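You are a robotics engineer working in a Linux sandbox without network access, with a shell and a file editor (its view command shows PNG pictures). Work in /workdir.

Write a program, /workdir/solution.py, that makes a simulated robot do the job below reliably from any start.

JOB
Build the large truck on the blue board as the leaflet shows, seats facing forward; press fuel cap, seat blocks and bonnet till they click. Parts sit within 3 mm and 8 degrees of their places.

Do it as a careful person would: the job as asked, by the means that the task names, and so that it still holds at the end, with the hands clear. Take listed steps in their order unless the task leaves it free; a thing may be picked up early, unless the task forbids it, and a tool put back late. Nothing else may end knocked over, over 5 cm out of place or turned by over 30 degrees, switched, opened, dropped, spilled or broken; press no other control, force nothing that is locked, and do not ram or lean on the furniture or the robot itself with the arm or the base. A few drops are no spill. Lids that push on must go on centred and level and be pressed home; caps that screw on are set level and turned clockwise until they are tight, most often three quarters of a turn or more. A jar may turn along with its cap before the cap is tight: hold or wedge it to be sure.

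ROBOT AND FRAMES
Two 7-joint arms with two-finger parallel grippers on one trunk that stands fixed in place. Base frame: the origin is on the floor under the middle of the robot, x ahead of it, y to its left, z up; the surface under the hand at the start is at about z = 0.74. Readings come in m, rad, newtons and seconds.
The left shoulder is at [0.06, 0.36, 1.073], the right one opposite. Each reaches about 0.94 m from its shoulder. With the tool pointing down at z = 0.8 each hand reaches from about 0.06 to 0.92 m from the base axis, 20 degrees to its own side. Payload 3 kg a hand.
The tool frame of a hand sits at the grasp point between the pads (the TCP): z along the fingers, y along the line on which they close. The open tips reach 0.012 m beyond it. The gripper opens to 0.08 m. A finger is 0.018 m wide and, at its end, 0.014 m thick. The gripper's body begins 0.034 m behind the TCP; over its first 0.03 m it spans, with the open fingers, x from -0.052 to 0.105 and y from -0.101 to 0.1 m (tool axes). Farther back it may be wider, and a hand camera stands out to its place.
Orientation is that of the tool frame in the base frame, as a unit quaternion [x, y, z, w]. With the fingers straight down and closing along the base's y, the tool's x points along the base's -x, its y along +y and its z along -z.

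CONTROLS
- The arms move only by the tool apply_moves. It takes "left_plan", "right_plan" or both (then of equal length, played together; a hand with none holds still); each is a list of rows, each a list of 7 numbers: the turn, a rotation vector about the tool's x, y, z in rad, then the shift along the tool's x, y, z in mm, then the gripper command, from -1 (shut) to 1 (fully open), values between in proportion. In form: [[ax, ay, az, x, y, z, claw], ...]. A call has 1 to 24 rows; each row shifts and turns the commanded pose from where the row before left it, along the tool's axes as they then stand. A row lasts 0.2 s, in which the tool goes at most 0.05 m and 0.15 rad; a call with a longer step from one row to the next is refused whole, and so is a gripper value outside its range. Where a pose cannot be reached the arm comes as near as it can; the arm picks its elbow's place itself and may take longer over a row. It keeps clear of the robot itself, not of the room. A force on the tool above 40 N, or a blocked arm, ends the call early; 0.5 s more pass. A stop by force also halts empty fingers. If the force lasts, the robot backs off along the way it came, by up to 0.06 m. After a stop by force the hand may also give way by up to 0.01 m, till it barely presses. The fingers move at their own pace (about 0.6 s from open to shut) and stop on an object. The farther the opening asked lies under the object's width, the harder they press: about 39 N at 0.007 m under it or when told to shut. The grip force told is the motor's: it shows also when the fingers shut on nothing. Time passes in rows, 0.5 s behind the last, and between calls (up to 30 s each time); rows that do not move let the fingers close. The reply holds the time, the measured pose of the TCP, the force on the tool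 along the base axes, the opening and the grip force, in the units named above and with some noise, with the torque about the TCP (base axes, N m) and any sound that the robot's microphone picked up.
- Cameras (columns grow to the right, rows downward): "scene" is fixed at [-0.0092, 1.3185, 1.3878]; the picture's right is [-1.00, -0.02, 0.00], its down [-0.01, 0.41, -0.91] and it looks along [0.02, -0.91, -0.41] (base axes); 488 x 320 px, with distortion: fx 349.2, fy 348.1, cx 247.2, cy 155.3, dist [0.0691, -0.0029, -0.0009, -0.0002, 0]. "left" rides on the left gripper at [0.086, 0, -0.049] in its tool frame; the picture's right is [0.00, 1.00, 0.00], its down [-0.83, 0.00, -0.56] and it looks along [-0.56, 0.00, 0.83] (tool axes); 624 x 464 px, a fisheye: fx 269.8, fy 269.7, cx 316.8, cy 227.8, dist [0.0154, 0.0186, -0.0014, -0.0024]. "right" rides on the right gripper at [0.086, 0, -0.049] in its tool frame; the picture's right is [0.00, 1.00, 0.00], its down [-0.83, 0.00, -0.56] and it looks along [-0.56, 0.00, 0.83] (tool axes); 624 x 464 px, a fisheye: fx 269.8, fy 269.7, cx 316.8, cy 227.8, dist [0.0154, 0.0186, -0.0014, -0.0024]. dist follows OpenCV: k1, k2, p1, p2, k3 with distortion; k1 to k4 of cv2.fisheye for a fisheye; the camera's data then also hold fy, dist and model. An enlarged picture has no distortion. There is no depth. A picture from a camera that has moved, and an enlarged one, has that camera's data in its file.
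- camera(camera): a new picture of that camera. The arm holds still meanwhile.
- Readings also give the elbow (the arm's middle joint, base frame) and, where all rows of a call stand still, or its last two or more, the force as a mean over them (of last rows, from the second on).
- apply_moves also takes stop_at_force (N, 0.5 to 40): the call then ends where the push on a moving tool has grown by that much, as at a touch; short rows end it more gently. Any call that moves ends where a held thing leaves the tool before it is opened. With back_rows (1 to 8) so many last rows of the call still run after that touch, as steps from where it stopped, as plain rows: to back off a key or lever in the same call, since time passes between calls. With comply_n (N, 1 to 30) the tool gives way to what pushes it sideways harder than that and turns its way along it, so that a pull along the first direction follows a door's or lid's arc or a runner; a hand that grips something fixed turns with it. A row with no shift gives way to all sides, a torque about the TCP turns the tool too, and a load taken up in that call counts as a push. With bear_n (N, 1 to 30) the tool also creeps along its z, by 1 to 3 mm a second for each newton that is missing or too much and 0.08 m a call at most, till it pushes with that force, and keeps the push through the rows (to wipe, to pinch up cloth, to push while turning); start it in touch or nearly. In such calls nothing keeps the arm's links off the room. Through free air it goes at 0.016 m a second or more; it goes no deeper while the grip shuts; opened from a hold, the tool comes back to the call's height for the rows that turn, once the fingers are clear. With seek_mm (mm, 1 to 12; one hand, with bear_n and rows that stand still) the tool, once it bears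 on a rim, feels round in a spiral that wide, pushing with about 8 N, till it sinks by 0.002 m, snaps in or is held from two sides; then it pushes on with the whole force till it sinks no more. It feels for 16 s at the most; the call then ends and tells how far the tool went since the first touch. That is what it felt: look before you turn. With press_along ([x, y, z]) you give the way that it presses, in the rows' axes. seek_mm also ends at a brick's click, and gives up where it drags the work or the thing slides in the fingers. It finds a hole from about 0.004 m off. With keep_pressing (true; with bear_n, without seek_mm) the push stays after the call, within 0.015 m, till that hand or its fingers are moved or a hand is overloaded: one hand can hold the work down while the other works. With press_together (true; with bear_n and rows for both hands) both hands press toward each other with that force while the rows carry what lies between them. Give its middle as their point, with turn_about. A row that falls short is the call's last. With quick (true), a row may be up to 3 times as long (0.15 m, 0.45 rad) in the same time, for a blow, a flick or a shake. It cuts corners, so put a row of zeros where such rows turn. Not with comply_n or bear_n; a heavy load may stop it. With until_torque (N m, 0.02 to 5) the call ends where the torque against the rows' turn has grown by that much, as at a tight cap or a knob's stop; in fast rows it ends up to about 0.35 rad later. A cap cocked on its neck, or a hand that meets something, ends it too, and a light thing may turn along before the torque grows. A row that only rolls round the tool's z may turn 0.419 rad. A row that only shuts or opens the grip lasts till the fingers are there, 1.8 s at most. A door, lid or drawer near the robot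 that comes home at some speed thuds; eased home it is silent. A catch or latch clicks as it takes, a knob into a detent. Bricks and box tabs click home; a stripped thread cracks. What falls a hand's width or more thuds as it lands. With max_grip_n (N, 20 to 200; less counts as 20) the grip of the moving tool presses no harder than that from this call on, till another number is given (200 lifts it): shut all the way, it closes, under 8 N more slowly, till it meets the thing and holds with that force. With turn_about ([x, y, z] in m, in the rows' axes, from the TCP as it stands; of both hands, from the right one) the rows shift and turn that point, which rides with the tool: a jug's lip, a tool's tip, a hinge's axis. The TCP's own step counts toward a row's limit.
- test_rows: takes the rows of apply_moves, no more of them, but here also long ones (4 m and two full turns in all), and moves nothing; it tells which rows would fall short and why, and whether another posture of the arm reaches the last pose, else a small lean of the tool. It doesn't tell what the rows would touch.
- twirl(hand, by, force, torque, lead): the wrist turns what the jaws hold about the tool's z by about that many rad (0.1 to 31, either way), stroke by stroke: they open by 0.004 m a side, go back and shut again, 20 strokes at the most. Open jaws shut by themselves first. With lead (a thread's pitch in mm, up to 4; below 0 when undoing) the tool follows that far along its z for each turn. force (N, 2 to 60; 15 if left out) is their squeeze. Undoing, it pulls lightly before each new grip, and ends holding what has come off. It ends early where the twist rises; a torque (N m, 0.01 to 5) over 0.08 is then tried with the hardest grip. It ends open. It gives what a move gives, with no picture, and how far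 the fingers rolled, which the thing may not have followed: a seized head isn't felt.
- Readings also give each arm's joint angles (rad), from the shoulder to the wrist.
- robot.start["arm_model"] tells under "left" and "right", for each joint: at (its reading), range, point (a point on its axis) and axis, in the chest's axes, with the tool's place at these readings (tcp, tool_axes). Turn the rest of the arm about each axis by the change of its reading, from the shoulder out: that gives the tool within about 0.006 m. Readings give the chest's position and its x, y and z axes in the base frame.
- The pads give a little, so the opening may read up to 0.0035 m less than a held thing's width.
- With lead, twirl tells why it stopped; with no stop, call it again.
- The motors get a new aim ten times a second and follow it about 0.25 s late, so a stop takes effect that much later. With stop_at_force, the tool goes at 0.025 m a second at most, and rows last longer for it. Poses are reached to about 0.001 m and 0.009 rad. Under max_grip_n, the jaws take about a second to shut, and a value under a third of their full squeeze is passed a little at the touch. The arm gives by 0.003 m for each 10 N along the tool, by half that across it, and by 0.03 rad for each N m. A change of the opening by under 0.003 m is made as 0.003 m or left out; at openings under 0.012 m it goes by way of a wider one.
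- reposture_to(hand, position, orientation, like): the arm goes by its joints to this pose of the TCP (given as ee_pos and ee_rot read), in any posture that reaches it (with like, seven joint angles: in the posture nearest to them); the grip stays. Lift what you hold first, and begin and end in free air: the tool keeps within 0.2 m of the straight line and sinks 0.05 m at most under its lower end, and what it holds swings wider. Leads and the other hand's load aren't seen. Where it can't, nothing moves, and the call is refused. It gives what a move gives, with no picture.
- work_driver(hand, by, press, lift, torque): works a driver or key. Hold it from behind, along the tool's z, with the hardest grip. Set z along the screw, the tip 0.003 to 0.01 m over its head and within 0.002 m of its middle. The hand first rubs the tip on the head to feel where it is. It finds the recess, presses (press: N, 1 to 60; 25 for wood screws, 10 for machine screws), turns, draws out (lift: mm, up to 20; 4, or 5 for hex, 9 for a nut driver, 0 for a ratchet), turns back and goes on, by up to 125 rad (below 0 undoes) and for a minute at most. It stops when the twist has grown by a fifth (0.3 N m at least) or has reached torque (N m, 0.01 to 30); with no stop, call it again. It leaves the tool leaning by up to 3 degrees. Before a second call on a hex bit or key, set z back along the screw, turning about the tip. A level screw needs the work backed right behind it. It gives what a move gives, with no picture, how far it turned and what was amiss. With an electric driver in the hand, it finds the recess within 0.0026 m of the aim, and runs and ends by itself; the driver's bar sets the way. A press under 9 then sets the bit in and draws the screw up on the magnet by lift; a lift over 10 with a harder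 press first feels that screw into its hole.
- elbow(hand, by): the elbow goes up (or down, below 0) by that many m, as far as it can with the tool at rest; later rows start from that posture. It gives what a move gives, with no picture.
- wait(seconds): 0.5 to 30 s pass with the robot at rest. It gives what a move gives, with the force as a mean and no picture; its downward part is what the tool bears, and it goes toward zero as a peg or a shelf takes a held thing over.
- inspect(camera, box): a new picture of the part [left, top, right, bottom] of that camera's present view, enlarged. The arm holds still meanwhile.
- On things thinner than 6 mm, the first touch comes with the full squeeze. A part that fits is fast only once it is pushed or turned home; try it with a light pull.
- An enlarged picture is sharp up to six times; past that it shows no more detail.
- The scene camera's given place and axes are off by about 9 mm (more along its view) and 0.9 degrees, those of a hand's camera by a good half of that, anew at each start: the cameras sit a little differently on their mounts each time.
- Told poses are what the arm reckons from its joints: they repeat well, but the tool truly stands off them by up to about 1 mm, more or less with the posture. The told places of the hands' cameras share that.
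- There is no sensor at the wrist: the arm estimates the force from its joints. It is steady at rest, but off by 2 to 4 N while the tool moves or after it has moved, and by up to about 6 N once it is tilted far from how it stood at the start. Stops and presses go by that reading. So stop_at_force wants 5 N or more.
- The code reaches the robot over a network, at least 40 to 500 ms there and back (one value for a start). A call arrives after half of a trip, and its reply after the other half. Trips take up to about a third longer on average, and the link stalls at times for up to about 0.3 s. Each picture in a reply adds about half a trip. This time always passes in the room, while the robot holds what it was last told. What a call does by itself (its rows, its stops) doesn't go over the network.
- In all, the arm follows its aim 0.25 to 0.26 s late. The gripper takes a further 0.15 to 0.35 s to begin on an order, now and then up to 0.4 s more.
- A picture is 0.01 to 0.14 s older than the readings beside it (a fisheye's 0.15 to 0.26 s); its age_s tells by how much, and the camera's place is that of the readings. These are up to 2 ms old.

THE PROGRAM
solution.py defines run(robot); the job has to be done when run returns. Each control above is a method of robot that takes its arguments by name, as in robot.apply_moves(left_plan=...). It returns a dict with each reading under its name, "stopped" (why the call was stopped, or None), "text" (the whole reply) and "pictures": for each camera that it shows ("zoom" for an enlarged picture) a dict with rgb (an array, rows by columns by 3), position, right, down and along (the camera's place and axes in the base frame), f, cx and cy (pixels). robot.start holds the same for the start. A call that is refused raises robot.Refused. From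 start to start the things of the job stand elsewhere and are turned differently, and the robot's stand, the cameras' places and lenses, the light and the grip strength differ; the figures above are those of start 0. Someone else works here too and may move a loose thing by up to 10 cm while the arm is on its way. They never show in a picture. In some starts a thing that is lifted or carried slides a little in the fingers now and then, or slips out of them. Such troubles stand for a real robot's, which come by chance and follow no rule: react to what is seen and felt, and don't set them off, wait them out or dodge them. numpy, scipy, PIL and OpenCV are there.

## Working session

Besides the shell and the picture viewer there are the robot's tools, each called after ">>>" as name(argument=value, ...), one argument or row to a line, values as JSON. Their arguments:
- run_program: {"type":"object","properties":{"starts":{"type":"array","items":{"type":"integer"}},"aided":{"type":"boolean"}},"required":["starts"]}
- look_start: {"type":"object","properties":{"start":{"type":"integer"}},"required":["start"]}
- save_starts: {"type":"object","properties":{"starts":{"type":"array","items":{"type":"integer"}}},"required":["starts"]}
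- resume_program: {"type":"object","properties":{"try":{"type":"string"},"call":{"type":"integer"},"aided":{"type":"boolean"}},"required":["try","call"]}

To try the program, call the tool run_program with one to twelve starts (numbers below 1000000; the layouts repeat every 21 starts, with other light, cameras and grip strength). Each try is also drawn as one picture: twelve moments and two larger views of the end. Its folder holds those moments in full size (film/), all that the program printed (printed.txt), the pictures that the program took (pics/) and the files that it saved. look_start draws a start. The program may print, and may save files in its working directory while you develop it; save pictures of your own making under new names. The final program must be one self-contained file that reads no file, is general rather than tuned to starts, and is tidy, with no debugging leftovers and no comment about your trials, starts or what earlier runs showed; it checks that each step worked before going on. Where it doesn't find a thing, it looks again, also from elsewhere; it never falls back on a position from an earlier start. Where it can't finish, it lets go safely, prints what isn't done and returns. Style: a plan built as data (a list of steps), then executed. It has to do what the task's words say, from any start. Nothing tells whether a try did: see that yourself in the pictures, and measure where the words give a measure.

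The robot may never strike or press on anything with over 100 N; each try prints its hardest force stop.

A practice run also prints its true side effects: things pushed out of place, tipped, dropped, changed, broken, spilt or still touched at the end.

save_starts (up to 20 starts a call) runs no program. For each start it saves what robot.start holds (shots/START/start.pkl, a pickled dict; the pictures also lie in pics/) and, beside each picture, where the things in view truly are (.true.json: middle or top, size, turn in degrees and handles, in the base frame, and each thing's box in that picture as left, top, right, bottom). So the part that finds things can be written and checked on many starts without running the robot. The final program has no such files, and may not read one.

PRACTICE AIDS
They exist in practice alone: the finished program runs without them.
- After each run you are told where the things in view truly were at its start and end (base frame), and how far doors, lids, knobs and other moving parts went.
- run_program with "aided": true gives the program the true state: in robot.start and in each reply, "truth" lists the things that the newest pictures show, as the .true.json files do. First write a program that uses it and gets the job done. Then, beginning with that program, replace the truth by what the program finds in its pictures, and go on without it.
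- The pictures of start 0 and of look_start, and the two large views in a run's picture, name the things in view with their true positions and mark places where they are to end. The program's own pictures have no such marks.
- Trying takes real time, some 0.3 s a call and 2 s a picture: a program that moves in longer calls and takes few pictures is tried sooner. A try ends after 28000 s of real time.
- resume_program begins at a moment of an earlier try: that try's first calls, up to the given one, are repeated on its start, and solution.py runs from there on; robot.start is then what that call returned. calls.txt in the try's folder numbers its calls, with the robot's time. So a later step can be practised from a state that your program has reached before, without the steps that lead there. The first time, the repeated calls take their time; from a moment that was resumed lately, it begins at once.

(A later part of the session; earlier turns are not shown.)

```bash
cd /workdir; cat src/c_vision.py src/d_arms.py
```

```text
# ---------------------------------------------------------------- pictures and model fitting

# Colours as (red - green, blue - green) of the logarithms, relative to the truck's wood, and their spreads.
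COLOURS = {"wood": ((0.04, -0.05), (0.12, 0.24)), "green": ((-0.22, -0.03), (0.09, 0.17)),
           "grey": ((-0.17, 0.29), (0.11, 0.14)), "red": ((0.7, 0.25), (0.38, 0.3))}


class View:
    """An enlarged picture, with the pose of the camera that took it."""

    def __init__(self, picture, pose, white=0.0):
        self.pose = pose
        self.focal = picture["f"]
        self.middle = np.array([picture["cx"], picture["cy"]])
        self.size = np.array(picture["rgb"].shape[1::-1])
        self.image = cv2.GaussianBlur(np.log(picture["rgb"].astype(np.float32) + 10), (0, 0), 0.9)
        self.white, self.likenesses = white, {}
        self.noise = max(0.004, 3 * float(np.median(norm(self.image[:, 2:] - self.image[:, :-2]))) / 2)
        self.blockers, self.fixed_edges = [], np.zeros(self.size[::-1], np.float32)

    @property
    def eye(self):
        return self.pose[:3, 3]

    def likeness(self, colour):
        """An image that tells, from 0 to 1, how well each pixel fits a colour."""
        if colour not in self.likenesses:
            balanced = cv2.GaussianBlur(self.image, (0, 0), 0.7) - self.white
            middle, spread = np.float32(COLOURS[colour])
            away = (balanced[..., ::2] - balanced[..., 1:2] - middle) / spread
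            away[(self.image[..., ::2] > 5.55) & (away < 0)] = 0
            self.likenesses[colour] = 1 / (1 + (away ** 2).sum(-1) ** 3)
        return self.likenesses[colour]

    def project(self, points):
        """Pixel positions and depths."""
        local = (points - self.eye) @ self.pose[:3, :3]
        depth = np.maximum(local[..., 2], 1e-3)
        return self.middle + self.focal * local[..., :2] / depth[..., None], depth

    def rays(self, pixels):
        flat = (pixels - self.middle) / self.focal
        return unit(np.concatenate([flat, np.ones_like(flat[..., :1])], -1) @ self.pose[:3, :3].T)

    def holds(self, pixels, border=4):
        return ((pixels > border) & (pixels < self.size - 1 - border)).all(-1)

    def read(self, pixels, image=None):
        """The values of an image at a table of pixel positions."""
        return cv2.remap(self.image if image is None else image, pixels.astype(np.float32), None,
                         cv2.INTER_LINEAR, borderMode=cv2.BORDER_REPLICATE)

    def sees(self, points, obstacles, margin=0.4 * MM):
        """Which points are in the picture and are not behind any of the (shape, pose) pairs."""
        seen = self.holds(self.project(points)[0])
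        for shape, pose in [*obstacles, *self.blockers]:
            if seen.any():
                back = inverse(pose)
                near = moved(back, points[seen] + 1.5 * MM * unit(self.eye - points[seen]))
                seen[seen] = ~shape.hides(near, moved(back, self.eye), margin)
        return seen


def visible_edges(view, shape, pose, obstacles):
    """The numbers of the edge samples of a shape that show in a view."""
    index = shape.edges_facing(moved(inverse(pose), view.eye), view.holds(view.project(moved(pose, shape.points))[0]))
    return index[view.sees(moved(pose, shape.points[index]), obstacles)]


def draw_edges(image, view, things, value):
    """Draws over the edges of (shape, pose) pairs in an image of a view, of any scale."""
    for shape, pose in things:
        index = visible_edges(view, shape, pose, [])
        reach = shape.tangents[index] * (6 if shape is BOARD else 1.5) * MM
        ends = np.stack([view.project(moved(pose, shape.points[index] + side * reach))[0] for side in SIDES], 1)
        cv2.polylines(image, list((ends * len(image) / view.size[1]).round().astype(np.int32)), False, value, 3)


class Matches:
    """Candidate picture edges across the projected model edges, for one view."""

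    def __init__(self, view, points, tangents, reach, colour=None, lines=False):
        self.view = view
        self.pixels, depth = view.project(points)
        along = unit(view.project(points + MM * tangents)[0] - self.pixels)
        self.normals = along[:, ::-1] * [-1, 1]
        self.scale = view.focal / depth
        half = int(np.ceil(max(2.0, reach * np.median(self.scale)))) + 3
        steps = np.arange(-half, half + 1.0)
        across = self.pixels[:, None] + self.normals[:, None] * steps[:, None]
        before, middle, after = (view.read(across + k * along[:, None]) for k in (-1.5, 0, 1.5))
        profile = (before + middle + after) / 3
        if lines:
            red = profile[..., 0]
            strength = (red[:, 2:-2] - np.maximum(red[:, :-4], red[:, 4:])) / 2
            strength = np.pad(strength * (profile[..., 2] > red + 0.1).all(1, keepdims=True), ((0, 0), (1, 1)))
        else:
            strength = norm(profile[:, 2:] - profile[:, :-2]) / 2 - norm(after - before)[:, 1:-1] / 3
        low, peak, high = strength[:, :-2], strength[:, 1:-1], strength[:, 2:]
        is_peak = (peak > low) & (peak >= high) & (peak > 0.7 * view.noise)
        self.offsets = steps[2:-2] + np.where(is_peak, 0.5 * (high - low) / np.maximum(2 * peak - low - high, 1e-9), 0)
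        self.support = np.where(is_peak, np.abs(peak) / (np.abs(peak) + 2 * view.noise), 0)
        if colour:
            beside = [view.read(across[:, 2:-2] + k * self.normals[:, None], view.likeness(colour)) for k in (-3, 3)]
            self.support *= 0.2 + 0.8 * np.maximum(*beside)

    def choose(self, points, width):
        """For moved points: the gap to the likeliest edge in metres, its support, and the slope."""
        pixels, depth = self.view.project(points)
        gaps = (self.offsets - ((pixels - self.pixels) * self.normals).sum(1)[:, None]) / self.scale[:, None]
        width = np.maximum(width, 0.7 / self.scale)[:, None]
        merit = self.support * np.exp(-0.5 * (gaps / width) ** 2)
        best = np.arange(len(points)), merit.argmax(1)
        flat = (pixels - self.view.middle) / self.view.focal
        slope = np.c_[self.normals, -(flat * self.normals).sum(1)] @ self.view.pose[:3, :3].T
        return gaps[best], merit[best], slope


def narrowing(reach):
    """Ever finer tolerances for matching edges."""
    return np.geomspace(reach / 2, 0.3 * MM, 1 + max(1, round(np.log(reach / (0.6 * MM)) / np.log(2.3))))


@dataclass
class Fit:
    pose: np.ndarray
    score: float
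    count: int


def fit(views, shape, pose, obstacles=(), reach=3 * MM, slack=(0.01, 0.3)):
    """Moves a shape until its edges lie on those in the views.

    slack is the expected error of the pose as (metres, radians), or a matrix that weighs a step from it.
    Edges that the truck or the stands would explain as well count little toward the score.
    """
    prior = np.diag(np.repeat(slack, 3) ** -2.0) if np.ndim(slack) == 1 else slack
    start = pose
    for width in narrowing(reach):
        found = []
        for view in views:
            index = visible_edges(view, shape, pose, obstacles)
            if len(index):
                tangents = shape.tangents[index] @ pose[:3, :3].T
                found.append((index, Matches(view, moved(pose, shape.points[index]), tangents, 2.5 * width, shape.colour)))
        if not found:
            return Fit(pose, 0.0, 0)
        for _ in range(4):
            centre = moved(pose, shape.centre)
            away = np.r_[centre - moved(start, shape.centre), difference(pose, start)[3:]]
            information, pull, merits = prior.copy(), -prior @ away, []
            for index, matches in found:
                points = moved(pose, shape.points[index])
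                gaps, merit, slope = matches.choose(points, width)
                rows = np.hstack([slope, np.cross(points - centre, slope)])
                weighted = rows.T * merit / (3 * width) ** 2
                information += weighted @ rows
                pull += weighted @ gaps
                merits.append(merit)
            pose = nudge(np.linalg.solve(information, pull), centre) @ pose
    weights = 1 - 0.9 * np.concatenate([matches.view.read(matches.pixels[None], matches.view.fixed_edges)[0] for _, matches in found])
    score = np.average(np.concatenate(merits), weights=weights) * filled(views, shape, pose, obstacles)
    return Fit(pose, float(score), len(weights))


def filled(views, shape, pose, obstacles):
    """How far the shape's faces show its own colour."""
    every = max(1, len(shape.skin) // 250)
    points, normals = moved(pose, shape.skin[::every]), shape.skin_normals[::every] @ pose[:3, :3].T
    total, weight = 0.0, 1e-6
    for view in views:
        facing = (unit(view.eye - points) * normals).sum(1)
        shows = facing > 0.1
        shows[shows] = view.sees(points[shows], obstacles)
        if shows.any():
            total += facing[shows] @ view.read(view.project(points[shows])[0][None], view.likeness(shape.colour))[0]
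            weight += facing[shows].sum()
    return min(1.0, 0.3 + total / weight)


def grid_lines():
    """Sample points and directions of the lines that are printed on the board."""
    xs, ys = np.arange(-400, 401, 20.0), np.arange(-185, 116, 20.0)
    rows = [(x + 10, y, 0, 1, 0, 0) for x in xs[:-1] for y in ys]
    rows += [(x, y + 10, 0, 0, 1, 0) for x in xs for y in ys[:-1]]
    return np.array(rows)[:, :3] * MM, np.array(rows)[:, 3:]


GRID_POINTS, GRID_TANGENTS = grid_lines()


def landmarks(view, site, truck, obstacles, reach):
    """Matches for the truck, the stands, the board and its grid: a list of (points, matches, on the truck)."""
    found, standing = [], [(TRUCK, truck), (STANDS, site)]
    for shape, pose in [*standing, (BOARD, site)]:
        index = visible_edges(view, shape, pose, [other for other in standing if other[0] is not shape] + obstacles)
        found.append((moved(pose, shape.points[index]), shape.tangents[index] @ pose[:3, :3].T, shape))
    shows = view.sees(moved(site, GRID_POINTS), standing + obstacles, 2 * MM)
    found.append((moved(site, GRID_POINTS[shows]), GRID_TANGENTS[shows] @ site[:3, :3].T, None))
    return [(points, Matches(view, points, tangents, reach, lines=shape is None), shape is TRUCK)
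            for points, tangents, shape in found if len(points)]


def register(view, site, truck, obstacles, reach, slack, about, play=(1e-6, 1e-6)):
    """Corrects the pose of a view by the landmarks in it, and returns the fit of the truck, which may slide.

    slack and play are the expected errors, in metres and radians, of the view about a point and of the truck.
    """
    prior = np.diag(np.r_[np.repeat(slack, 3), play[0], *play] ** -2.0)
    total, middle = np.zeros(9), truck[:3, 3]
    for width in narrowing(reach):
        found, seen, slid = landmarks(view, site, truck, obstacles, 2.5 * width), np.eye(4), np.eye(4)
        for _ in range(4):
            information, pull, merits = prior.copy(), -prior @ total, np.zeros(1)
            for points, matches, on_truck in found:
                points = moved(seen @ slid if on_truck else seen, points)
                gaps, merit, slope = matches.choose(points, width)
                sliding = np.c_[slope[:, :2], np.cross(points - middle, slope)[:, 2]]
                rows = np.hstack([slope, np.cross(points - about, slope), sliding * on_truck])
                weighted = rows.T * merit / (3 * width) ** 2
                information += weighted @ rows
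                pull += weighted @ gaps
                merits = merit if on_truck else merits
            step = np.linalg.solve(information, pull)
            seen, total = nudge(step[:6], about) @ seen, total + step
            slid = nudge(np.r_[step[6:8], 0, 0, 0, step[8]], middle) @ slid
        view.pose, truck = inverse(seen) @ view.pose, slid @ truck
    return Fit(truck, float(merits.mean()), len(merits))


def likely_shifts(view, truck, obstacles, reach):
    """The distinct level shifts within a reach that bring the truck's edges best onto those in a view."""
    index = visible_edges(view, TRUCK, truck, obstacles)
    if len(index) < 100:
        return []
    index = index[::1 + len(index) // 400]
    points, steps = moved(truck, TRUCK.points[index]), np.linspace(-reach, reach, 19)
    matches = Matches(view, points, TRUCK.tangents[index] @ truck[:3, :3].T, 1.45 * reach)
    shifts = np.array([(x, y, 0) for x in steps for y in steps])
    merits = np.float32([matches.choose(points + shift, reach / 12)[1].mean() for shift in shifts])
    peaks = merits == cv2.dilate(merits.reshape(len(steps), -1), np.ones((3, 3), np.uint8)).ravel()
    return [shifts[k] for k in np.argsort(-merits) if peaks[k] and merits[k] > 0.8 * merits.max()][:3]


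ARM_ERROR = 2.8 * MM


def locate(view, site, truck, obstacles, about):
    """Registers a view from several first guesses, because the truck's edges repeat every few millimetres.

    A shift that is too large for an error of the arm means that the truck has slid.
    """
    told = view.pose

    def registered(shift):
        slid = shift * (norm(shift) > ARM_ERROR)
        view.pose = shifted(told, slid - shift)
        result = register(view, site, shifted(truck, slid), obstacles, 3 * MM, (MM, 0.003), about, (0.6 * MM, 0.004))
        return result.score / (1 + 15 * norm(shift)), result, view.pose

    results = [registered(np.zeros(3))]
    for reach in (5.5 * MM, 18 * MM):
        view.pose = told
        results += [registered(shift) for shift in likely_shifts(view, truck, obstacles, reach) if norm(shift) > 0.7 * MM]
        _, best, view.pose = max(results, key=lambda result: result[0])
        if best.score > 0.45:
            break
    best.tries = len(results)  #dev
    return best


# ---------------------------------------------------------------- the arms

FULL_OPENING = 80 * MM
TIP = 12 * MM
GIVE = 0.25 * MM
GRIP_FORCE, THIN = 20, 5 * MM
ROW_SHIFT, ROW_TURN, MOST_ROWS = 45 * MM, 0.14, 24
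DOWN = np.diag([-1.0, 1.0, -1.0])
FINGER = Shape([layers((9, (0, 14.5), 12), (10.5, (0, 26), -21), (10.5, (0, 26), -34))], spacing=2.0)
PALM = Shape([layers((20, 103, -34), (30, 105, -70), (32, 105, -145)), box((-53, -20), 17, (-43, -80)),
              box((73, 112), 14, (-47, -82)), layers(((73, 95), 12, -70), ((20, 40), 12, -85), ((20, 60), 12, -105)),
              lathe((48, -105), (60, -150), (60, -260), sides=12)], spacing=6.0)
FINGER_POINTS = np.vstack([FINGER.corners, FINGER.points, FINGER.skin[FINGER.skin_normals[:, 2] > 0.9]])[::2]
PALM_POINTS = np.vstack([PALM.corners, PALM.points[::2], PALM.skin[PALM.skin_normals[:, 2] > 0.5]])
PALM_FRONT = Shape(PALM.solids[:1], spacing=50.0)
LINK_RADIUS = 0.07
POSTURE = np.array([-0.5, 0.1, 0.55, 2.2, 0.0, 0.9, 0.0])


def finger_poses(opening):
    return [frame(np.multiply.outer(opening, (0, side / 2, 0)), np.diag([side, side, 1.0])) for side in SIDES]


def hand_bodies(pose, opening):
    """The hand as (shape, pose) pairs."""
    return [(PALM, pose), *((FINGER, pose @ finger) for finger in finger_poses(opening))]


def backed(pose, distance):
    """The tool's pose, drawn back along its fingers."""
    return shifted(pose, -distance * pose[..., :3, 2])


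def pointing(yaw, pitch=0.0):
    """The tool's rotation with the fingers down, pitched toward its camera and then yawed, in degrees."""
    return at(yaw=yaw)[:3, :3] @ DOWN @ at(pitch=pitch)[:3, :3]


def lean_and_yaw(rotation):
    """Splits a rotation of the tool into a yaw, with the fingers down, and a lean that follows it."""
    fingers = rotation[..., 2]
    lean = unit(np.cross(fingers, UP)) * np.arccos(np.clip(-fingers[..., 2:], -1, 1))
    level = turn_matrix(-lean) @ rotation
    return lean, np.arctan2(-level[..., 1, 0], -level[..., 0, 0])


def camera_pose(picture):
    left, _, right = np.linalg.svd(np.stack([picture["right"], picture["down"], picture["along"]], 1))
    return frame(picture["position"], left @ right)


class Arm:
    """One arm with its hand and camera. Both arms share the latest readings and a list of sounds heard."""

    def __init__(self, robot, hand, readings, sounds):
        self.robot, self.hand, self.readings, self.sounds = robot, hand, readings, sounds
        self.side = 1 if hand == "left" else -1
        model = robot.start["arm_model"][hand]
        chest = frame(robot.start["chest position"], np.transpose(robot.start["chest axes"]))
        self.zero, self.limits = np.array(model["at"]), np.array(model["range"])
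        self.axes = unit(np.array(model["axis"]) @ chest[:3, :3].T)
        self.pivots = moved(chest, np.array(model["point"]))
        self.zero_pose = chest @ frame(model["tcp"], Rotation.from_matrix(np.transpose(model["tool_axes"])).as_matrix())
        self.lens = robot.start["pictures"][hand]
        self.mount = inverse(self.told) @ camera_pose(self.lens)
        self.mount_error = self.error = np.eye(4)
        self.white = np.zeros(3, np.float32)
        self.aim_opening = FULL_OPENING
        self.other = self.load = self.hold = self.width = None
        self.misses = []

    def reading(self, name):
        return np.array(self.readings[f"{self.hand}_{name}"], float)

    @property
    def told(self):
        return frame(self.reading("ee_pos"), Rotation.from_quat(self.reading("ee_rot")).as_matrix())

    @property
    def pose(self):
        """The tool's pose, corrected by what its camera last saw of the fixed things."""
        return self.error @ self.told

    @property
    def opening(self):
        return float(self.reading("opening"))

    @property
    def load_pose(self):
        return self.pose @ self.hold

    def bodies(self):
        return hand_bodies(self.pose, self.opening)

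    def blockers(self):
        """What may hide things from this hand's camera."""
        return [(PALM_FRONT, self.pose), *self.bodies()[1:], *self.other.bodies()]

    # kinematics

    def chain(self, joints):
        """For rows of joint angles: the tool's poses and the joints' axes and pivots."""
        pose, axes, pivots = frame(np.zeros((len(joints), 3))), [], []
        for axis, pivot, angles in zip(self.axes, self.pivots, (joints - self.zero).T):
            axes.append(pose[:, :3, :3] @ axis)
            pivots.append(pose[:, :3, :3] @ pivot + pose[:, :3, 3])
            turn = turn_matrix(angles[:, None] * axis)
            pose = pose @ frame(pivot - turn @ pivot, turn)
        return pose @ self.zero_pose, np.stack(axes, 1), np.stack(pivots, 1)

    def heading(self, poses):
        """The direction from the shoulder to the wrist."""
        reach = backed(poses, 0.21)[..., :3, 3] - self.pivots[0]
        return np.arctan2(reach[..., 1], reach[..., 0])

    def unwound(self, poses):
        """The lean and yaw of poses, the yaw counted within the wrist's range."""
        lean, yaw = lean_and_yaw(poses[..., :3, :3])
        middle = self.heading(poses) - self.side * np.pi / 4
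        return lean, middle + (yaw - middle + np.pi) % (2 * np.pi) - np.pi

    def solve(self, poses):
        """Joint angles with the elbow up and a little out, and how awkward they are: infinite if out of reach."""
        heading, sense = self.heading(poses), np.sign(self.axes[0, 2])
        joints = np.tile(POSTURE, (len(poses), 1))
        joints[:, 0] += sense * heading
        joints[:, 6] += sense * (heading - self.unwound(poses)[1])
        low, high = self.limits[:, 0] + 0.06, self.limits[:, 1] - 0.06
        for _ in range(20):
            reached, axes, pivots = self.chain(joints)
            miss = difference(poses, reached) * [1, 1, 1, 0.3, 0.3, 0.3]
            slopes = np.concatenate([np.cross(axes, reached[:, None, :3, 3] - pivots), 0.3 * axes], -1)
            wish = 0.3 * (np.clip(joints, low + 0.3, high - 0.3) - joints) + (POSTURE - joints) * [0, 0, 0.3, 0, 0, 0, 0]
            gram = np.swapaxes(slopes, 1, 2) @ slopes
            wanted = miss - (wish[:, None] @ slopes)[:, 0]
            step = wish + (slopes @ np.linalg.solve(gram + 3e-4 * np.eye(6), wanted[..., None]))[..., 0]
            joints = np.clip(joints + step / np.maximum(1, norm(step) / 0.6)[:, None], low, high)
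        cramped = np.maximum(0, 1 - np.minimum(joints - low, high - joints) / 0.45)
        stretched = np.maximum(0, 1 - np.sqrt(np.abs(np.linalg.eigvalsh(gram)[:, 0])) / 0.09)
        awkward = 2 * (cramped ** 2).sum(1) + 4 * stretched ** 2 + 0.1 * joints[:, 4] ** 2
        for missed in self.misses:
            awkward += 6 * (norm(difference(poses, missed) * [1, 1, 1, 0.15, 0.15, 0.15]) < 0.08)
        return joints, np.where(norm(miss) < 2 * MM, awkward, np.inf)

    def is_wound_up(self):
        """Whether the arm has drifted into another posture, in which a joint is near its end."""
        joints = self.reading("joint angles")
        astray = np.abs(joints - self.solve(self.pose[None])[0][0]) > 0.6
        return (astray & (np.abs(joints[:, None] - self.limits).min(1) < 0.25)).any()

    def links(self, joints=None):
        """Points along the middle of the arm, from the elbow to the wrist's end."""
        joints = self.reading("joint angles")[None] if joints is None else joints
        poses, _, pivots = self.chain(joints)
        forearm = [pivots[:, 3] + share * (pivots[:, 4] - pivots[:, 3]) for share in np.linspace(0, 1, 7)]
        return np.stack([*forearm, backed(poses, 0.21)[:, :3, 3]], 1)

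    # motion

    def line(self, start, goal, shift=ROW_SHIFT):
        """Poses, one row apart, from just after the start to the goal."""
        (lean, goal_lean), (yaw, goal_yaw) = self.unwound(np.array([start, goal]))
        way = goal[:3, 3] - start[:3, 3]
        if norm(difference(goal, start)[3:]) < 0.3:
            goal_yaw = yaw + (goal_yaw - yaw + np.pi) % (2 * np.pi) - np.pi
        turn = norm(goal_lean - lean) + abs(goal_yaw - yaw)
        count = int(max(1, np.ceil(norm(way) / shift), np.ceil(turn / ROW_TURN)))
        share = np.arange(1, count + 1)[:, None] / count
        rotations = turn_matrix(lean + share * (goal_lean - lean)) @ turn_matrix((yaw + share * (goal_yaw - yaw)) * UP)
        return list(frame(start[:3, 3] + share * way, rotations @ DOWN))

    def rows(self, poses):
        steps = inverse(np.array([self.pose, *poses[:-1]])) @ np.array(poses)
        claws = np.full(len(steps), 2 * self.aim_opening / FULL_OPENING - 1)
        return np.c_[turn_vector(steps[:, :3, :3]), steps[:, :3, 3] / MM, claws].tolist()

    def call(self, control, **arguments):
        try:
            reply = getattr(self.robot, control)(**arguments)
        except self.robot.Refused as refusal:
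            raise Trouble(f"the robot refused: {refusal}") from refusal
        self.readings.update(reply)
        self.sounds += [reply["heard"]] if reply.get("heard") else []
        if reply.get("stopped") or "heard" in reply or any("reach" in k for k in reply) or "seek_mm" in arguments: log("  reply", self.hand, self.reading("force"), [l[:130] for l in reply["text"].splitlines() if not l.startswith(("left_", "right_", "chest", "head", "t:")) and "joints allow" not in l])  #dev
        return reply

    def follow(self, poses, **options):
        """Moves the tool through poses for as long as it keeps to them; returns why it was stopped, if it was."""
        rows = self.rows(poses)
        for first in range(0, len(rows), MOST_ROWS):
            if first and not self.is_at(poses[first - 1], 12 * MM):
                break
            reply = self.call("apply_moves", **{f"{self.hand}_plan": rows[first:first + MOST_ROWS]}, **options)
            if reply["stopped"]:
                return reply["stopped"]
        return None

    def is_at(self, goal, distance):
        miss = difference(goal, self.pose)
        return norm(miss[:3]) < distance and norm(miss[3:]) < 10 * distance

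    def glide(self, goal, settle=1):
        """A short, gentle move through free air."""
        return self.follow(self.line(self.pose, goal, 12 * MM) + [goal] * settle)

    def feel(self, goal, force=8.0, step=4 * MM, via=None):
        """A slow move that ends at a touch."""
        poses = self.line(self.pose, goal, step) if via is None else self.line(self.pose, via, step) + self.line(via, goal, step)
        return self.follow(poses, stop_at_force=force)

    def seek(self, force):
        """Feels round for a hole under the tool and pushes down into it."""
        return self.follow([self.pose] * 2, bear_n=force, seek_mm=2, press_along=(-self.pose[2, :3]).tolist())

    def ease_off(self):
        """Backs away from a push until the tool bears next to nothing."""
        for _ in range(3):
            push = self.reading("force")
            if norm(push) < 6:
                return
            self.follow([shifted(self.pose, GIVE * push)] * 2)

    def open_to(self, opening):
        self.aim_opening = float(np.clip(opening, 0, FULL_OPENING))
        self.follow([self.pose])

    def shut_on(self, width):
        """Grips gently. A limit on the force acts too late on thin things, so for them the opening does it."""
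        self.aim_opening = width - 2.5 * MM if width < THIN else 0.0
        self.follow([self.pose] * 2, max_grip_n=GRIP_FORCE)

    def grips(self, width):
        """Whether the fingers are held apart by something about this wide."""
        return self.opening > max(width / 2, width - 4.5 * MM)

    def has_clicked(self):
        return any("snap" in sound or "click" in sound for sound in self.sounds)

    # sight

    def fisheye(self, points, camera):
        """Where points show in the camera's own picture."""
        local = moved(inverse(camera), points)
        angle = np.arctan2(norm(local[..., :2]), local[..., 2])
        bent = angle * np.polyval([*self.lens["dist"][::-1], 1], angle ** 2)
        return [self.lens["cx"], self.lens["cy"]] + self.lens["f"] * bent[..., None] * unit(local[..., :2])

    def camera_at(self, eye, rotation):
        """The tool's pose that puts the camera at a point."""
        return frame(eye - rotation @ self.mount[:3, 3], rotation)

    def picture(self, points):
        """An enlarged view of the points."""
        size = np.array(self.lens["rgb"].shape[1::-1])
        pixels = np.clip(self.fisheye(points, self.told @ self.mount @ self.mount_error), 0, size)
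        side = np.clip(np.ptp(pixels, axis=0).max(), size[0] / 6, 0.7 * size[1])
        corner = np.clip((pixels.min(0) + pixels.max(0) - side) / 2, 0, size - side)
        corners = np.r_[corner, corner + side].astype(int).tolist()
        picture = self.call("inspect", camera=self.hand, box=corners)["pictures"]["zoom"]
        view = View(picture, camera_pose(picture) @ self.mount_error, self.white)
        view.blockers = self.blockers()
        return view
```

View /workdir/runs/022_start1/film.png

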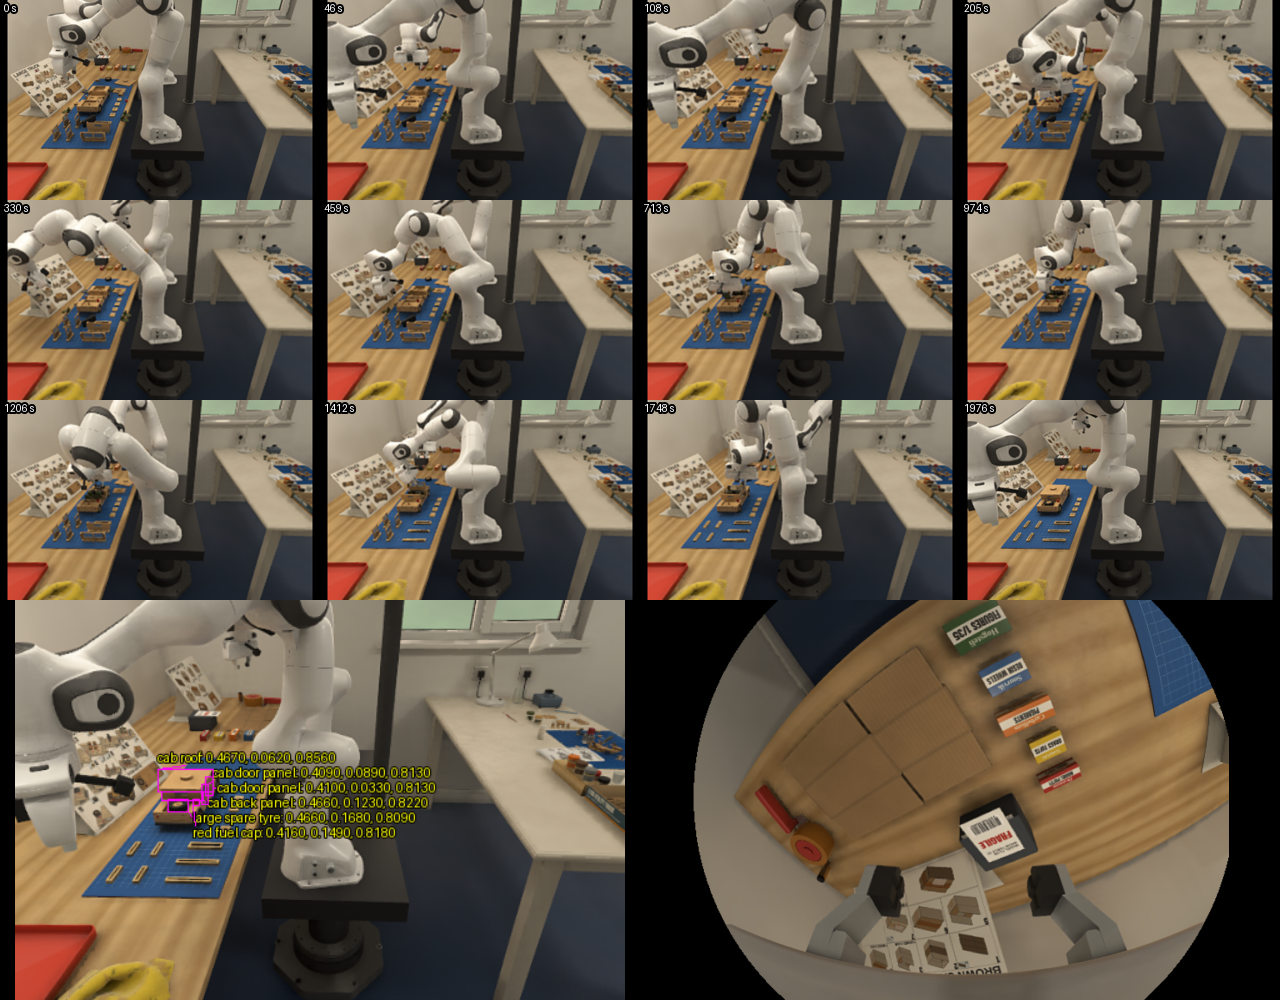

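```bash
cd /workdir; cut -c1-170 runs/022_start1/printed.txt | head -90; cat dev/main_exp.py
```

```text
20 built, t 1976 real 1854 cpu 71
import warnings; warnings.filterwarnings("ignore", "Gimbal")
LAST = 99
def run(robot):
    scene = begin(robot)
    if not STATE:
        calibrate(scene); checkpoint(scene, "cal")
        survey(scene); checkpoint(scene, "s0")
    k = 0
    try:
        for k, step in enumerate(PLAN):
            if k < sum(p.built for p in scene.parts): continue
            log("=== STEP", k, step.kind)
            if not carry_out(scene, step): print("FAILED step", k); break
            checkpoint(scene, "s%d" % (k + 1))
            if k >= LAST: break
        else:
            withdraw(scene)
    except Exception as e:
        print(k, repr(e)); log(traceback.format_exc())
    print("%d built, t %.0f real %.0f cpu %.0f" % (sum(p.built for p in scene.parts), Recorder.t, time.time() - _T0, time.process_time()))
```

```bash
cd /workdir; cat dev/lg.sh; ls runs/022_start1 | head -30; W=170 dev/lg.sh 022_start1 18 19 | head -90
```

```text
#!/bin/bash
# lg.sh RUN from-regex to-regex [grep pattern]
sed -n "/$2/,/$3/p" runs/$1/log.txt | grep -E "${4:-STEP|move|closed|pass|line up|height|CHECK|reply|rouble|wound|unwind|aside|observer}" | grep -vE "reply.*\[.stopped in row [0-9]+ \((left|right) hand\): the force on the tool changed" | sed -E 's/\[ +/[/g; s/ +/ /g; s/ [0-9]+s\]/]/; s/., .stopped in row [0-9]+ \((left|right) hand\): the force on the tool changed.*//; s/the (left|right) tool went since the first touch/went/; s/stopped in row [0-9]+ \((left|right) hand\)//; s/\. / /g; s/([0-9]\.[0-9])[0-9]+ /\1 /g; s/array//g' | uniq | cut -c1-${W:-150}
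calls.txt
cp_s19.pkl
cp_s20.pkl
film
film.png
first.txt
log.txt
pics
printed.txt
replies.pkl
solution.py
start_small.pkl
view_800.pkl
view_802.pkl
view_807.pkl
view_817.pkl
view_818.pkl
view_820.pkl
view_821.pkl
view_824.pkl
view_825.pkl
view_828.pkl
view_829.pkl
view_834.pkl
view_835.pkl
view_837.pkl
view_839.pkl
view_849.pkl
view_861.pkl
view_862.pkl
[798] === STEP 18 roof
[802] move 3.0 [('left', 40, ([-0., 0., 23., -120., 0., -180.]))]
[809] closed 38.7 40.0 [-0.2 0 0.4 -0 -0.0 0 ] 19.7
[818] line up [-0.3 -0.7 17.2 19.2 2.5 10.74]
[821] line up [-0.7 -0.5 7.3 21.4 -0.4 0.66]
[825] line up [0.2 1.0 9.9 -35.2 -4.0 -2.94]
[829] line up [0.2 -0.6 8.4 -1.1 -2.7 -1.92]
[830] height [0.3 0.4 -1.4 0.8 -3.2 -1.92] [1.6 0.7 -1.2]
[835] CHECK roof 0.2 0.3 886 [0.2 -0.4 -0.9 -3.5 -3.5 -0.86]
[835] === STEP 19 spare tyre
[839] move 8.2 [('right', 53, ([-3., 3., 26., 135., 0., 180.]))]
[841] unwind right [0.9 0.3 -0.7 2.5 0.6 0.3 -3.52]
[846] unwound right [-1.2 -0.1 0.4 2.2 0.0 1.0 -0.29]
[851] closed 50.7 53.2 [-0.0 0 -0.5 0 4.0 0 ] 18.6
[862] line up [1.5 1.1 30.9 -17.0 8.3 1.87]
```

```bash
cd /workdir; cat src/e_scene.py src/f_setup.py
```

```text
# ---------------------------------------------------------------- what is where, and moving through it

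ARM_GAP = 45 * MM


class Relief:
    """A height map of the scene, kept with several safety margins."""
    MARGINS = np.array([0, 1, 2, 4, 8, 20])
    SIZE = np.array([900, 1400])

    def __init__(self, site, rasters):
        self.first = np.round(site[:2, 3] / MM).astype(int) - [400, 700]
        self.table = site[2, 3] + TABLE_LEVEL * MM
        self.heights = np.full(self.SIZE, self.table, np.float32)
        for _, top, first in rasters:
            start = first - self.first
            low, high = np.clip(start, 0, self.SIZE), np.clip(start + top.shape, 0, self.SIZE)
            if (high > low).all():
                window = self.heights[low[0]:high[0], low[1]:high[1]]
                np.maximum(window, top[low[0] - start[0]:high[0] - start[0], low[1] - start[1]:high[1] - start[1]], window)
        kernels = [cv2.getStructuringElement(form, (3, 3)) for form in (cv2.MORPH_CROSS, cv2.MORPH_RECT)]
        grown, self.levels = self.heights, []
        for margin in range(1, self.MARGINS[-1] + 1):
            grown = cv2.dilate(grown, kernels[margin % 2])
            if margin in self.MARGINS:
                self.levels.append((grown + 0.8 * margin * MM).ravel())

    def cells(self, points):
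        x, y = (np.clip((points[..., k] / MM + 0.5).astype(int) - self.first[k] - (points[..., k] < 0), 0, self.SIZE[k] - 1)
                for k in (0, 1))
        return x * self.SIZE[1] + y

    def height(self, points):
        return self.heights.ravel()[self.cells(points)]

    def shows(self, points, eyes):
        """Which of the points can be seen from each eye."""
        rays = points[:, None] + np.linspace(0.03, 0.6, 30)[:, None] * (eyes[:, None, None] - points[:, None])
        return (self.height(rays) < rays[..., 2]).all(-1)

    def room(self, points):
        """The margin in millimetres that each set of points keeps."""
        cells = self.cells(points)
        return self.MARGINS[sum((level[cells] <= points[..., 2]).all(-1).astype(int) for level in self.levels)]


@dataclass(eq=False)
class Part:
    kind: str
    pose: np.ndarray = None
    last_seen: np.ndarray = None
    built: bool = False
    failures: int = 0
    not_at: tuple = ()

    @property
    def shape(self):
        return SHAPES[self.kind]

    @property
    def centre(self):
        return moved(self.pose, self.shape.centre)

    def lose(self, point):
        self.not_at += () if self.pose is None else (self.pose,)
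        self.pose, self.last_seen = None, point


class Scene:
    """The fixed things, the parts and the arms. A part has no pose while it is held or lost."""
    BALL = LINK_RADIUS * np.vstack([np.eye(3), -np.eye(3), unit(np.array(list(itertools.product(SIDES, SIDES, [-1.0]))))])

    def __init__(self, robot):
        readings, sounds = dict(robot.start), []
        self.arms = left, right = [Arm(robot, hand, readings, sounds) for hand in ("left", "right")]
        left.other, right.other = right, left
        self.site = self.truck = self.leaflet = self.current = None
        self.parts = [Part(kind) for kind, count in COUNTS.items() for _ in range(count)]
        self.rasters = {}

    def loose_things(self, without=None):
        """The parts that lie or are held somewhere known, as (shape, pose) pairs."""
        lying = [(part.shape, part.pose) for part in self.parts if part.pose is not None and part is not without]
        return lying + [(arm.load.shape, arm.load_pose) for arm in self.arms if arm.load not in (None, without)]

    def lost(self):
        return [part for part in self.parts if part.pose is None and all(part is not arm.load for arm in self.arms)]

    def free_arms(self):
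        return [arm for arm in self.arms if not arm.load]

    def obstacles(self, without=None):
        return [(TRUCK, self.truck), (STANDS, self.site), *self.loose_things(without)]

    def is_on_table(self, points):
        """Whether a part could lie at level positions: not beyond the table's edge or the leaflet's foot."""
        points = np.concatenate([points[..., :2], np.full_like(points[..., :1], self.site[2, 3])], -1)
        possible = moved(inverse(self.site), points)[..., 1] > TABLE_EDGE * MM - 0.01
        return possible if self.leaflet is None else possible & (LEAFLET.distance(moved(inverse(self.leaflet), points)) > 0)

    def relief(self, *without):
        things = {TRUCK: self.truck, STANDS: self.site, BOARD: self.site}
        things.update({LEAFLET_ZONE: self.site} if self.leaflet is None else {LEAFLET: self.leaflet})
        things.update({part: part.pose for part in self.parts if part.pose is not None and part not in without})
        for thing, pose in things.items():
            shape = thing.shape if isinstance(thing, Part) else thing
            if thing not in self.rasters or norm(moved(pose - self.rasters[thing][0], shape.corners)).max() > 0.3 * MM:
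                self.rasters[thing] = pose, shape.raster(pose)
        return Relief(self.site, [self.rasters[thing][1] for thing in things])

    def move_truck(self, pose):
        for part in self.parts:
            if part.built:
                part.pose = pose @ inverse(self.truck) @ part.pose
        self.truck = pose

    @staticmethod
    def hand_points(arm, opening=None):
        """Points on the hand and on what it holds, in the tool's frame."""
        fingers = [moved(pose, FINGER_POINTS) for pose in finger_poses(arm.opening if opening is None else opening)]
        load = [moved(arm.hold, arm.load.shape.hull_points)] if arm.load else []
        return np.vstack([PALM_POINTS, *fingers, *load])

    def gap_to_other(self, arm, poses, joints):
        """How near the arm comes to the other one at each pose."""
        other = arm.other
        links, other_links = arm.links(joints), other.links()[0]
        points, other_points = moved(poses, self.hand_points(arm)[::5]), moved(other.pose, self.hand_points(other)[::5])
        gaps = [norm(links[:, :, None] - other_links).min((1, 2)) - 2 * LINK_RADIUS,
                norm(links[:, :, None] - other_points).min((1, 2)) - LINK_RADIUS,
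                norm(points[:, :, None] - other_links).min((1, 2)) - LINK_RADIUS]
        bodies = other.bodies() + ([(other.load.shape, other.load_pose)] if other.load else [])
        return np.min(gaps + [shape.distance(moved(inverse(pose), points)).min(1) for shape, pose in bodies], 0)

    def arm_is_clear(self, arm, joints, relief):
        return relief.room((arm.links(joints)[:, :, None] + self.BALL).reshape(len(joints), -1, 3)) >= 20

    def route(self, arm, goal, gap):
        """Poses that lead up and across to a place over the goal, as low as is safe; None if there are none."""
        start, points, relief = arm.pose, self.hand_points(arm), self.relief()
        first_gap = min(gap, self.gap_to_other(arm, start[None], arm.reading("joint angles")[None])[0] - 10 * MM)
        for lift, inward in itertools.product(np.arange(0, 0.32, 0.025), (0, 0.12, -0.12)):
            level = min(start[2, 3], goal[2, 3]) + lift
            first, last = (shifted(pose, max(0, level - pose[2, 3]) * UP) for pose in (start, goal))
            across = arm.line(first, last)
            if inward:
                middle = shifted(across[len(across) // 2], (-inward, 0, 0))
                across = arm.line(first, middle) + arm.line(middle, last)
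            checked = np.array([pose for a, b in zip([first, *across], across) for pose in [a, *arm.line(a, b, 15 * MM)]])
            if relief.room(moved(checked, points)).min() < 20:
                continue
            rise = arm.line(start, first, 30 * MM) + [first] if first[2, 3] > start[2, 3] + MM else []
            poses = np.array(rise + across + arm.line(last, goal, 25 * MM))
            joints, awkward = arm.solve(poses)
            leaving = norm(poses[:, :3, 3] - start[:3, 3]) < 0.1
            if (np.isfinite(awkward) & self.arm_is_clear(arm, joints, relief) | leaving).all():
                if (self.gap_to_other(arm, poses, joints) > np.where(leaving, first_gap, gap)).all():
                    return rise + across + [last]
        return None

    def sink(self, arm, start, goal):
        """Comes down to a goal from over it, by feel once it is near anything."""
        poses = np.array([start, *arm.line(start, goal, 5 * MM)])
        near = poses[self.relief().room(moved(poses, self.hand_points(arm))) >= 20].reshape(-1, 4, 4)[-1:]
        for pose in near:
            stopped = not arm.is_at(pose, 2 * MM) and arm.follow([start, *arm.line(start, pose, 20 * MM), pose])
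            if stopped:
                return stopped
        return not arm.is_at(goal, 2 * MM) and arm.feel(goal, step=5 * MM)

    def go(self, arm, goal, gap):
        """Takes the tool to a pose in free air if there is a way; tells whether it got there."""
        poses = self.route(arm, goal, gap)
        if poses is None:
            return False
        stopped = arm.follow(poses)
        if not stopped and arm.is_at(poses[-1], 12 * MM):
            sag = arm.links(arm.solve(poses[-1][None])[0])[0, 0, 2] - arm.links()[0, 0, 2]
            if sag > 0.06:
                arm.call("elbow", hand=arm.hand, by=float(sag))
            stopped = self.sink(arm, poses[-1], goal)
        if stopped:
            raise Trouble(f"the {arm.hand} hand was stopped: {stopped}")
        return arm.is_at(goal, 4 * MM)

    def travel(self, arm, goal, gap=ARM_GAP):
        """Takes the tool to a pose; the arm is unwound and the other one makes way if that is needed."""
        arrived, may_unwind, may_clear = self.go(arm, goal, gap), True, not arm.other.load
        while True:
            if may_unwind and arm.is_wound_up():
                may_unwind = False
                self.unwind(arm)
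            elif arrived:
                return
            elif may_clear:
                may_clear = False
                self.park(arm.other)
            else:
                arm.misses.append(goal)
                raise Trouble(f"the {arm.hand} hand has no clear way")
            arrived = self.go(arm, goal, gap)

    def park(self, arm):
        home = frame((0.42, 0.7 * arm.side, self.site[2, 3] + 0.32), pointing(30 * arm.side))
        if not arm.is_at(home, 0.02) and not any(self.go(arm, home, gap) for gap in (ARM_GAP, 5 * MM)):
            raise Trouble(f"the {arm.hand} hand cannot get out of the way")

    def unwind(self, arm):
        """Brings the arm back into its usual posture, well away from everything."""
        log("unwind", arm.hand, arm.reading("joint angles"))  #dev
        self.park(arm)
        arm.call("reposture_to", hand=arm.hand, position=arm.reading("ee_pos").tolist(),
                 orientation=arm.reading("ee_rot").tolist(), like=arm.solve(arm.told[None])[0][0].tolist())
        log("unwound", arm.hand, arm.reading("joint angles"))  #dev

    def way_up(self, arm):
        """How far the tool has to rise to be well clear of everything."""
        points = np.vstack([self.hand_points(arm), self.hand_points(arm, FULL_OPENING)])
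        heights = np.arange(0, 0.2, 0.005)
        return heights[np.argmax(self.relief().room(moved(shifted(arm.pose, heights[:, None] * UP), points)) >= 20)]

    def rise_clear(self, arm):
        height = self.way_up(arm)
        if height:
            arm.glide(shifted(arm.pose, height * UP), settle=0)

    def look(self, arm, target, radius):
        """A view round a point from where the arm is, set right by the fixed things in it."""
        camera = arm.pose @ arm.mount
        across = unit(np.cross(target - camera[:3, 3], camera[:3, :2].T))
        view = arm.picture(target + radius * np.vstack([across, -across]))
        told = view.pose
        truck = locate(view, self.site, self.truck, self.loose_things(), arm.told[:3, 3])
        if truck.count > 60:
            self.move_truck(truck.pose)
        arm.error = view.pose @ inverse(told)
        view.blockers = arm.blockers()
        draw_edges(view.fixed_edges, view, [(TRUCK, self.truck), (STANDS, self.site)], 1)
        log("look", arm.hand, truck.score, truck.count, truck.tries, difference(arm.pose, arm.told) * 1e3, (difference(self.truck, self.site) * 1e3)[[0, 1, 5]]); save_view(view, scene=self)  #dev
        return view

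    def vantage(self, arms, target, distance, rate):
        """The arm and pose that look at a point best; rate gives the cost of each place for the camera."""
        slants = [(0, 0)] + [(slant, azimuth) for slant in (15, 30, 45, 56, 66) for azimuth in range(0, 360, 30)]
        eyes = target + distance * np.array([at(yaw=azimuth, pitch=slant)[:3, 2] for slant, azimuth in slants])
        rotations = np.array([pointing(yaw, pitch) for yaw in range(0, 360, 30) for pitch in (-35, -15, 0, 20)])
        rated, relief, choices = np.repeat(rate(eyes), len(rotations)), self.relief(), []
        for arm in arms:
            poses = arm.camera_at(eyes[:, None], rotations).reshape(-1, 4, 4)
            sight = unit((inverse(poses @ arm.mount) @ np.r_[target, 1])[:, :3])
            off_centre = np.hypot(sight[:, 0] / 0.55, (sight[:, 1] + 0.22) / 0.36)
            turn = np.abs(arm.unwound(poses)[1] - arm.unwound(arm.pose)[1])
            cost = rated + 0.5 * off_centre ** 2 + 0.25 * turn + 2 * norm(poses[:, :3, 3] - arm.pose[:3, 3])
            cost += 10 * max(0, -arm.side * target[1])
            index = np.flatnonzero((off_centre < 1) & (sight[:, 2] > 0) & np.isfinite(cost))
            index = index[relief.room(moved(poses[index], self.hand_points(arm)[::3])) >= 20]
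            index = index[np.argsort(cost[index])[:250]]
            if len(index):
                joints, awkward = arm.solve(poses[index])
                crowded = self.gap_to_other(arm, poses[index], joints) < ARM_GAP + 15 * MM
                usable = self.arm_is_clear(arm, joints, relief) & (~crowded | (arm.other.load is None))
                cost = np.where(usable, cost[index] + awkward + crowded, np.inf)
                choices.append((cost.min(), arm, poses[index[cost.argmin()]]))
        cost, arm, pose = min(choices, key=lambda choice: choice[0], default=(np.inf, None, None))
        if not np.isfinite(cost):
            raise Trouble("no camera gets a view of the place")
        return arm, pose

    def take_vantage(self, arms, target, distance, rate):
        """Brings a camera to a good place, farther off if need be, and returns its arm."""
        for farther in (1, 1.2, 1.35):
            try:
                arm, pose = self.vantage(arms, target, farther * distance, rate)
                self.travel(arm, pose)
                return arm
            except Trouble as trouble:
                log("no vantage", farther, trouble)  #dev
                continue
        raise Trouble("no camera gets a view of the place")

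    def view_of(self, target, distance, radius, rate=None):
        """Takes a view from a good place, by default from straight overhead."""
        rate = rate or (lambda eyes: 30 * (1 - unit(eyes - target)[:, 2]))
        return self.look(self.take_vantage(self.free_arms(), target, distance, rate), target, radius)


# ---------------------------------------------------------------- finding the board and trimming the cameras

NOMINAL_BOARD_HEIGHT = 0.745


def board_rim(margin):
    """Points all round the board, a margin in millimetres outside its edge, in the truck's frame."""
    (x0, x1), (y0, y1) = BOARD_X, BOARD_Y
    points = [(x, y, 0) for x in np.linspace(x0 + 15, x1 - 15, 40) for y in (y0 - margin, y1 + margin)]
    points += [(x, y, 0) for y in np.linspace(y0 + 15, y1 - 15, 30) for x in (x0 - margin, x1 + margin)]
    return np.array(points) * MM


def find_board(scene):
    """Finds the site roughly, as the place where the blue ends all round."""
    for reach, height in ((0.42, 1.12), (0.34, 1.2), (0.5, 1.2)):
        for arm in scene.arms:
            goal = frame((reach, 0.27 * arm.side, height), pointing(0, 15))
            arm.follow(arm.line(arm.pose, shifted(arm.pose, 0.03 * UP)) + arm.line(shifted(arm.pose, 0.03 * UP), goal) + [goal] * 2)
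        pictures = [arm.robot.camera(camera=arm.hand)["pictures"][arm.hand] for arm in scene.arms]

        def contrast(sites, margin):
            total = 0
            for arm, picture in zip(scene.arms, pictures):
                colour = cv2.GaussianBlur(np.log(picture["rgb"].astype(np.float32) + 10), (0, 0), 1)
                blue = np.clip((colour[..., 2] - colour[..., 0] - 0.1) / 0.35, 0, 1)
                inner, outer = (cv2.remap(blue, arm.fisheye(moved(sites, board_rim(m)), camera_pose(picture)).astype(np.float32),
                                          None, cv2.INTER_LINEAR) for m in (-margin, margin))
                total = total + (inner * (1 - outer)).mean(1) / 2
            return total

        site = at(550, 0, NOMINAL_BOARD_HEIGHT / MM, yaw=-90)
        for step, count in ((12, 27), (2, 10)):
            grid = np.arange(-count, count + 1) * step * MM
            sites = shifted(site, np.array([(x, y, 0) for x in grid for y in grid]))
            scores = contrast(sites, max(step, 6))
            site = sites[scores.argmax()]
        if scores.max() > 0.15:
            return site
    raise Trouble("the blue board was not found")


def lock_on(view, site):
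    """Registers a view of the truck whose pose may be a centimetre or two off; returns how well it fits."""
    start, results = view.pose, [(0.0, view.pose)]
    for shift in likely_shifts(view, site, [], 18 * MM):
        view.pose = shifted(start, -shift)
        results.append((register(view, site, site, [], 5 * MM, (0.01, 0.02), view.eye).score, view.pose))
    score, view.pose = max(results, key=lambda result: result[0])
    return score


def wood_colour(view, site):
    """The colour that the truck's top has in a view, without its brightness."""
    points = moved(site, TRUCK.skin[(TRUCK.skin_normals[:, 2] > 0.99) & (TRUCK.skin[:, 2] > 60 * MM)])
    colour = np.median(view.read(view.project(points[view.sees(points, [])])[0][None])[0], 0)
    return colour - colour.mean()


def calibrate(scene):
    """Looks at the truck from several sides to learn the site and how the cameras sit on the hands."""
    scene.site = scene.truck = find_board(scene)
    sightings, centre = [], moved(scene.site, np.array([0, 0, 0.04]))
    for number, arm in enumerate(scene.arms):
        scene.park(arm.other)
        colours = []
        for yaw, pitch in ((20, -15), (-30, 25), (-100, -15), (-165, 15), (-120, 5), (-60, 0), (0, 0)):
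            rotation = pointing(yaw * arm.side, pitch)
            pose = arm.camera_at(centre - 0.27 * rotation @ unit(np.array([-0.42, 0, 1])), rotation)
            if len(colours) >= 4 or arm.solve(pose[None])[1][0] > 2.5:
                continue
            try:
                scene.travel(arm, pose)
            except Trouble:
                continue
            view = arm.picture(moved(scene.site, TRUCK.corners))
            told = view.pose
            if lock_on(view, scene.site) > 0.2:
                sightings.append((number, told, view.pose))
                colours.append(wood_colour(view, scene.site))
        if len(colours) < 2:
            raise Trouble(f"the {arm.hand} camera does not make out the truck")
        arm.white = np.median(colours, 0)

    def corrections(values):
        mounts = [nudge(values[k:k + 6], np.zeros(3)) for k in (0, 6)]
        return mounts, nudge(np.r_[values[12:15], 0, 0, values[15]], centre)

    def misfit(values):
        mounts, site = corrections(values)
        misses = [difference(site @ seen, told @ mounts[number]) for number, told, seen in sightings]
        return np.r_[np.ravel(misses / np.repeat([0.7 * MM, 0.002], 3)), values[:12] / np.tile(np.repeat([5 * MM, 0.01], 3), 2)]

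    mounts, site = corrections(least_squares(misfit, np.zeros(16), loss="soft_l1").x)
    scene.site = scene.truck = site @ scene.site
    for arm, mount in zip(scene.arms, mounts):
        arm.mount_error = mount
```

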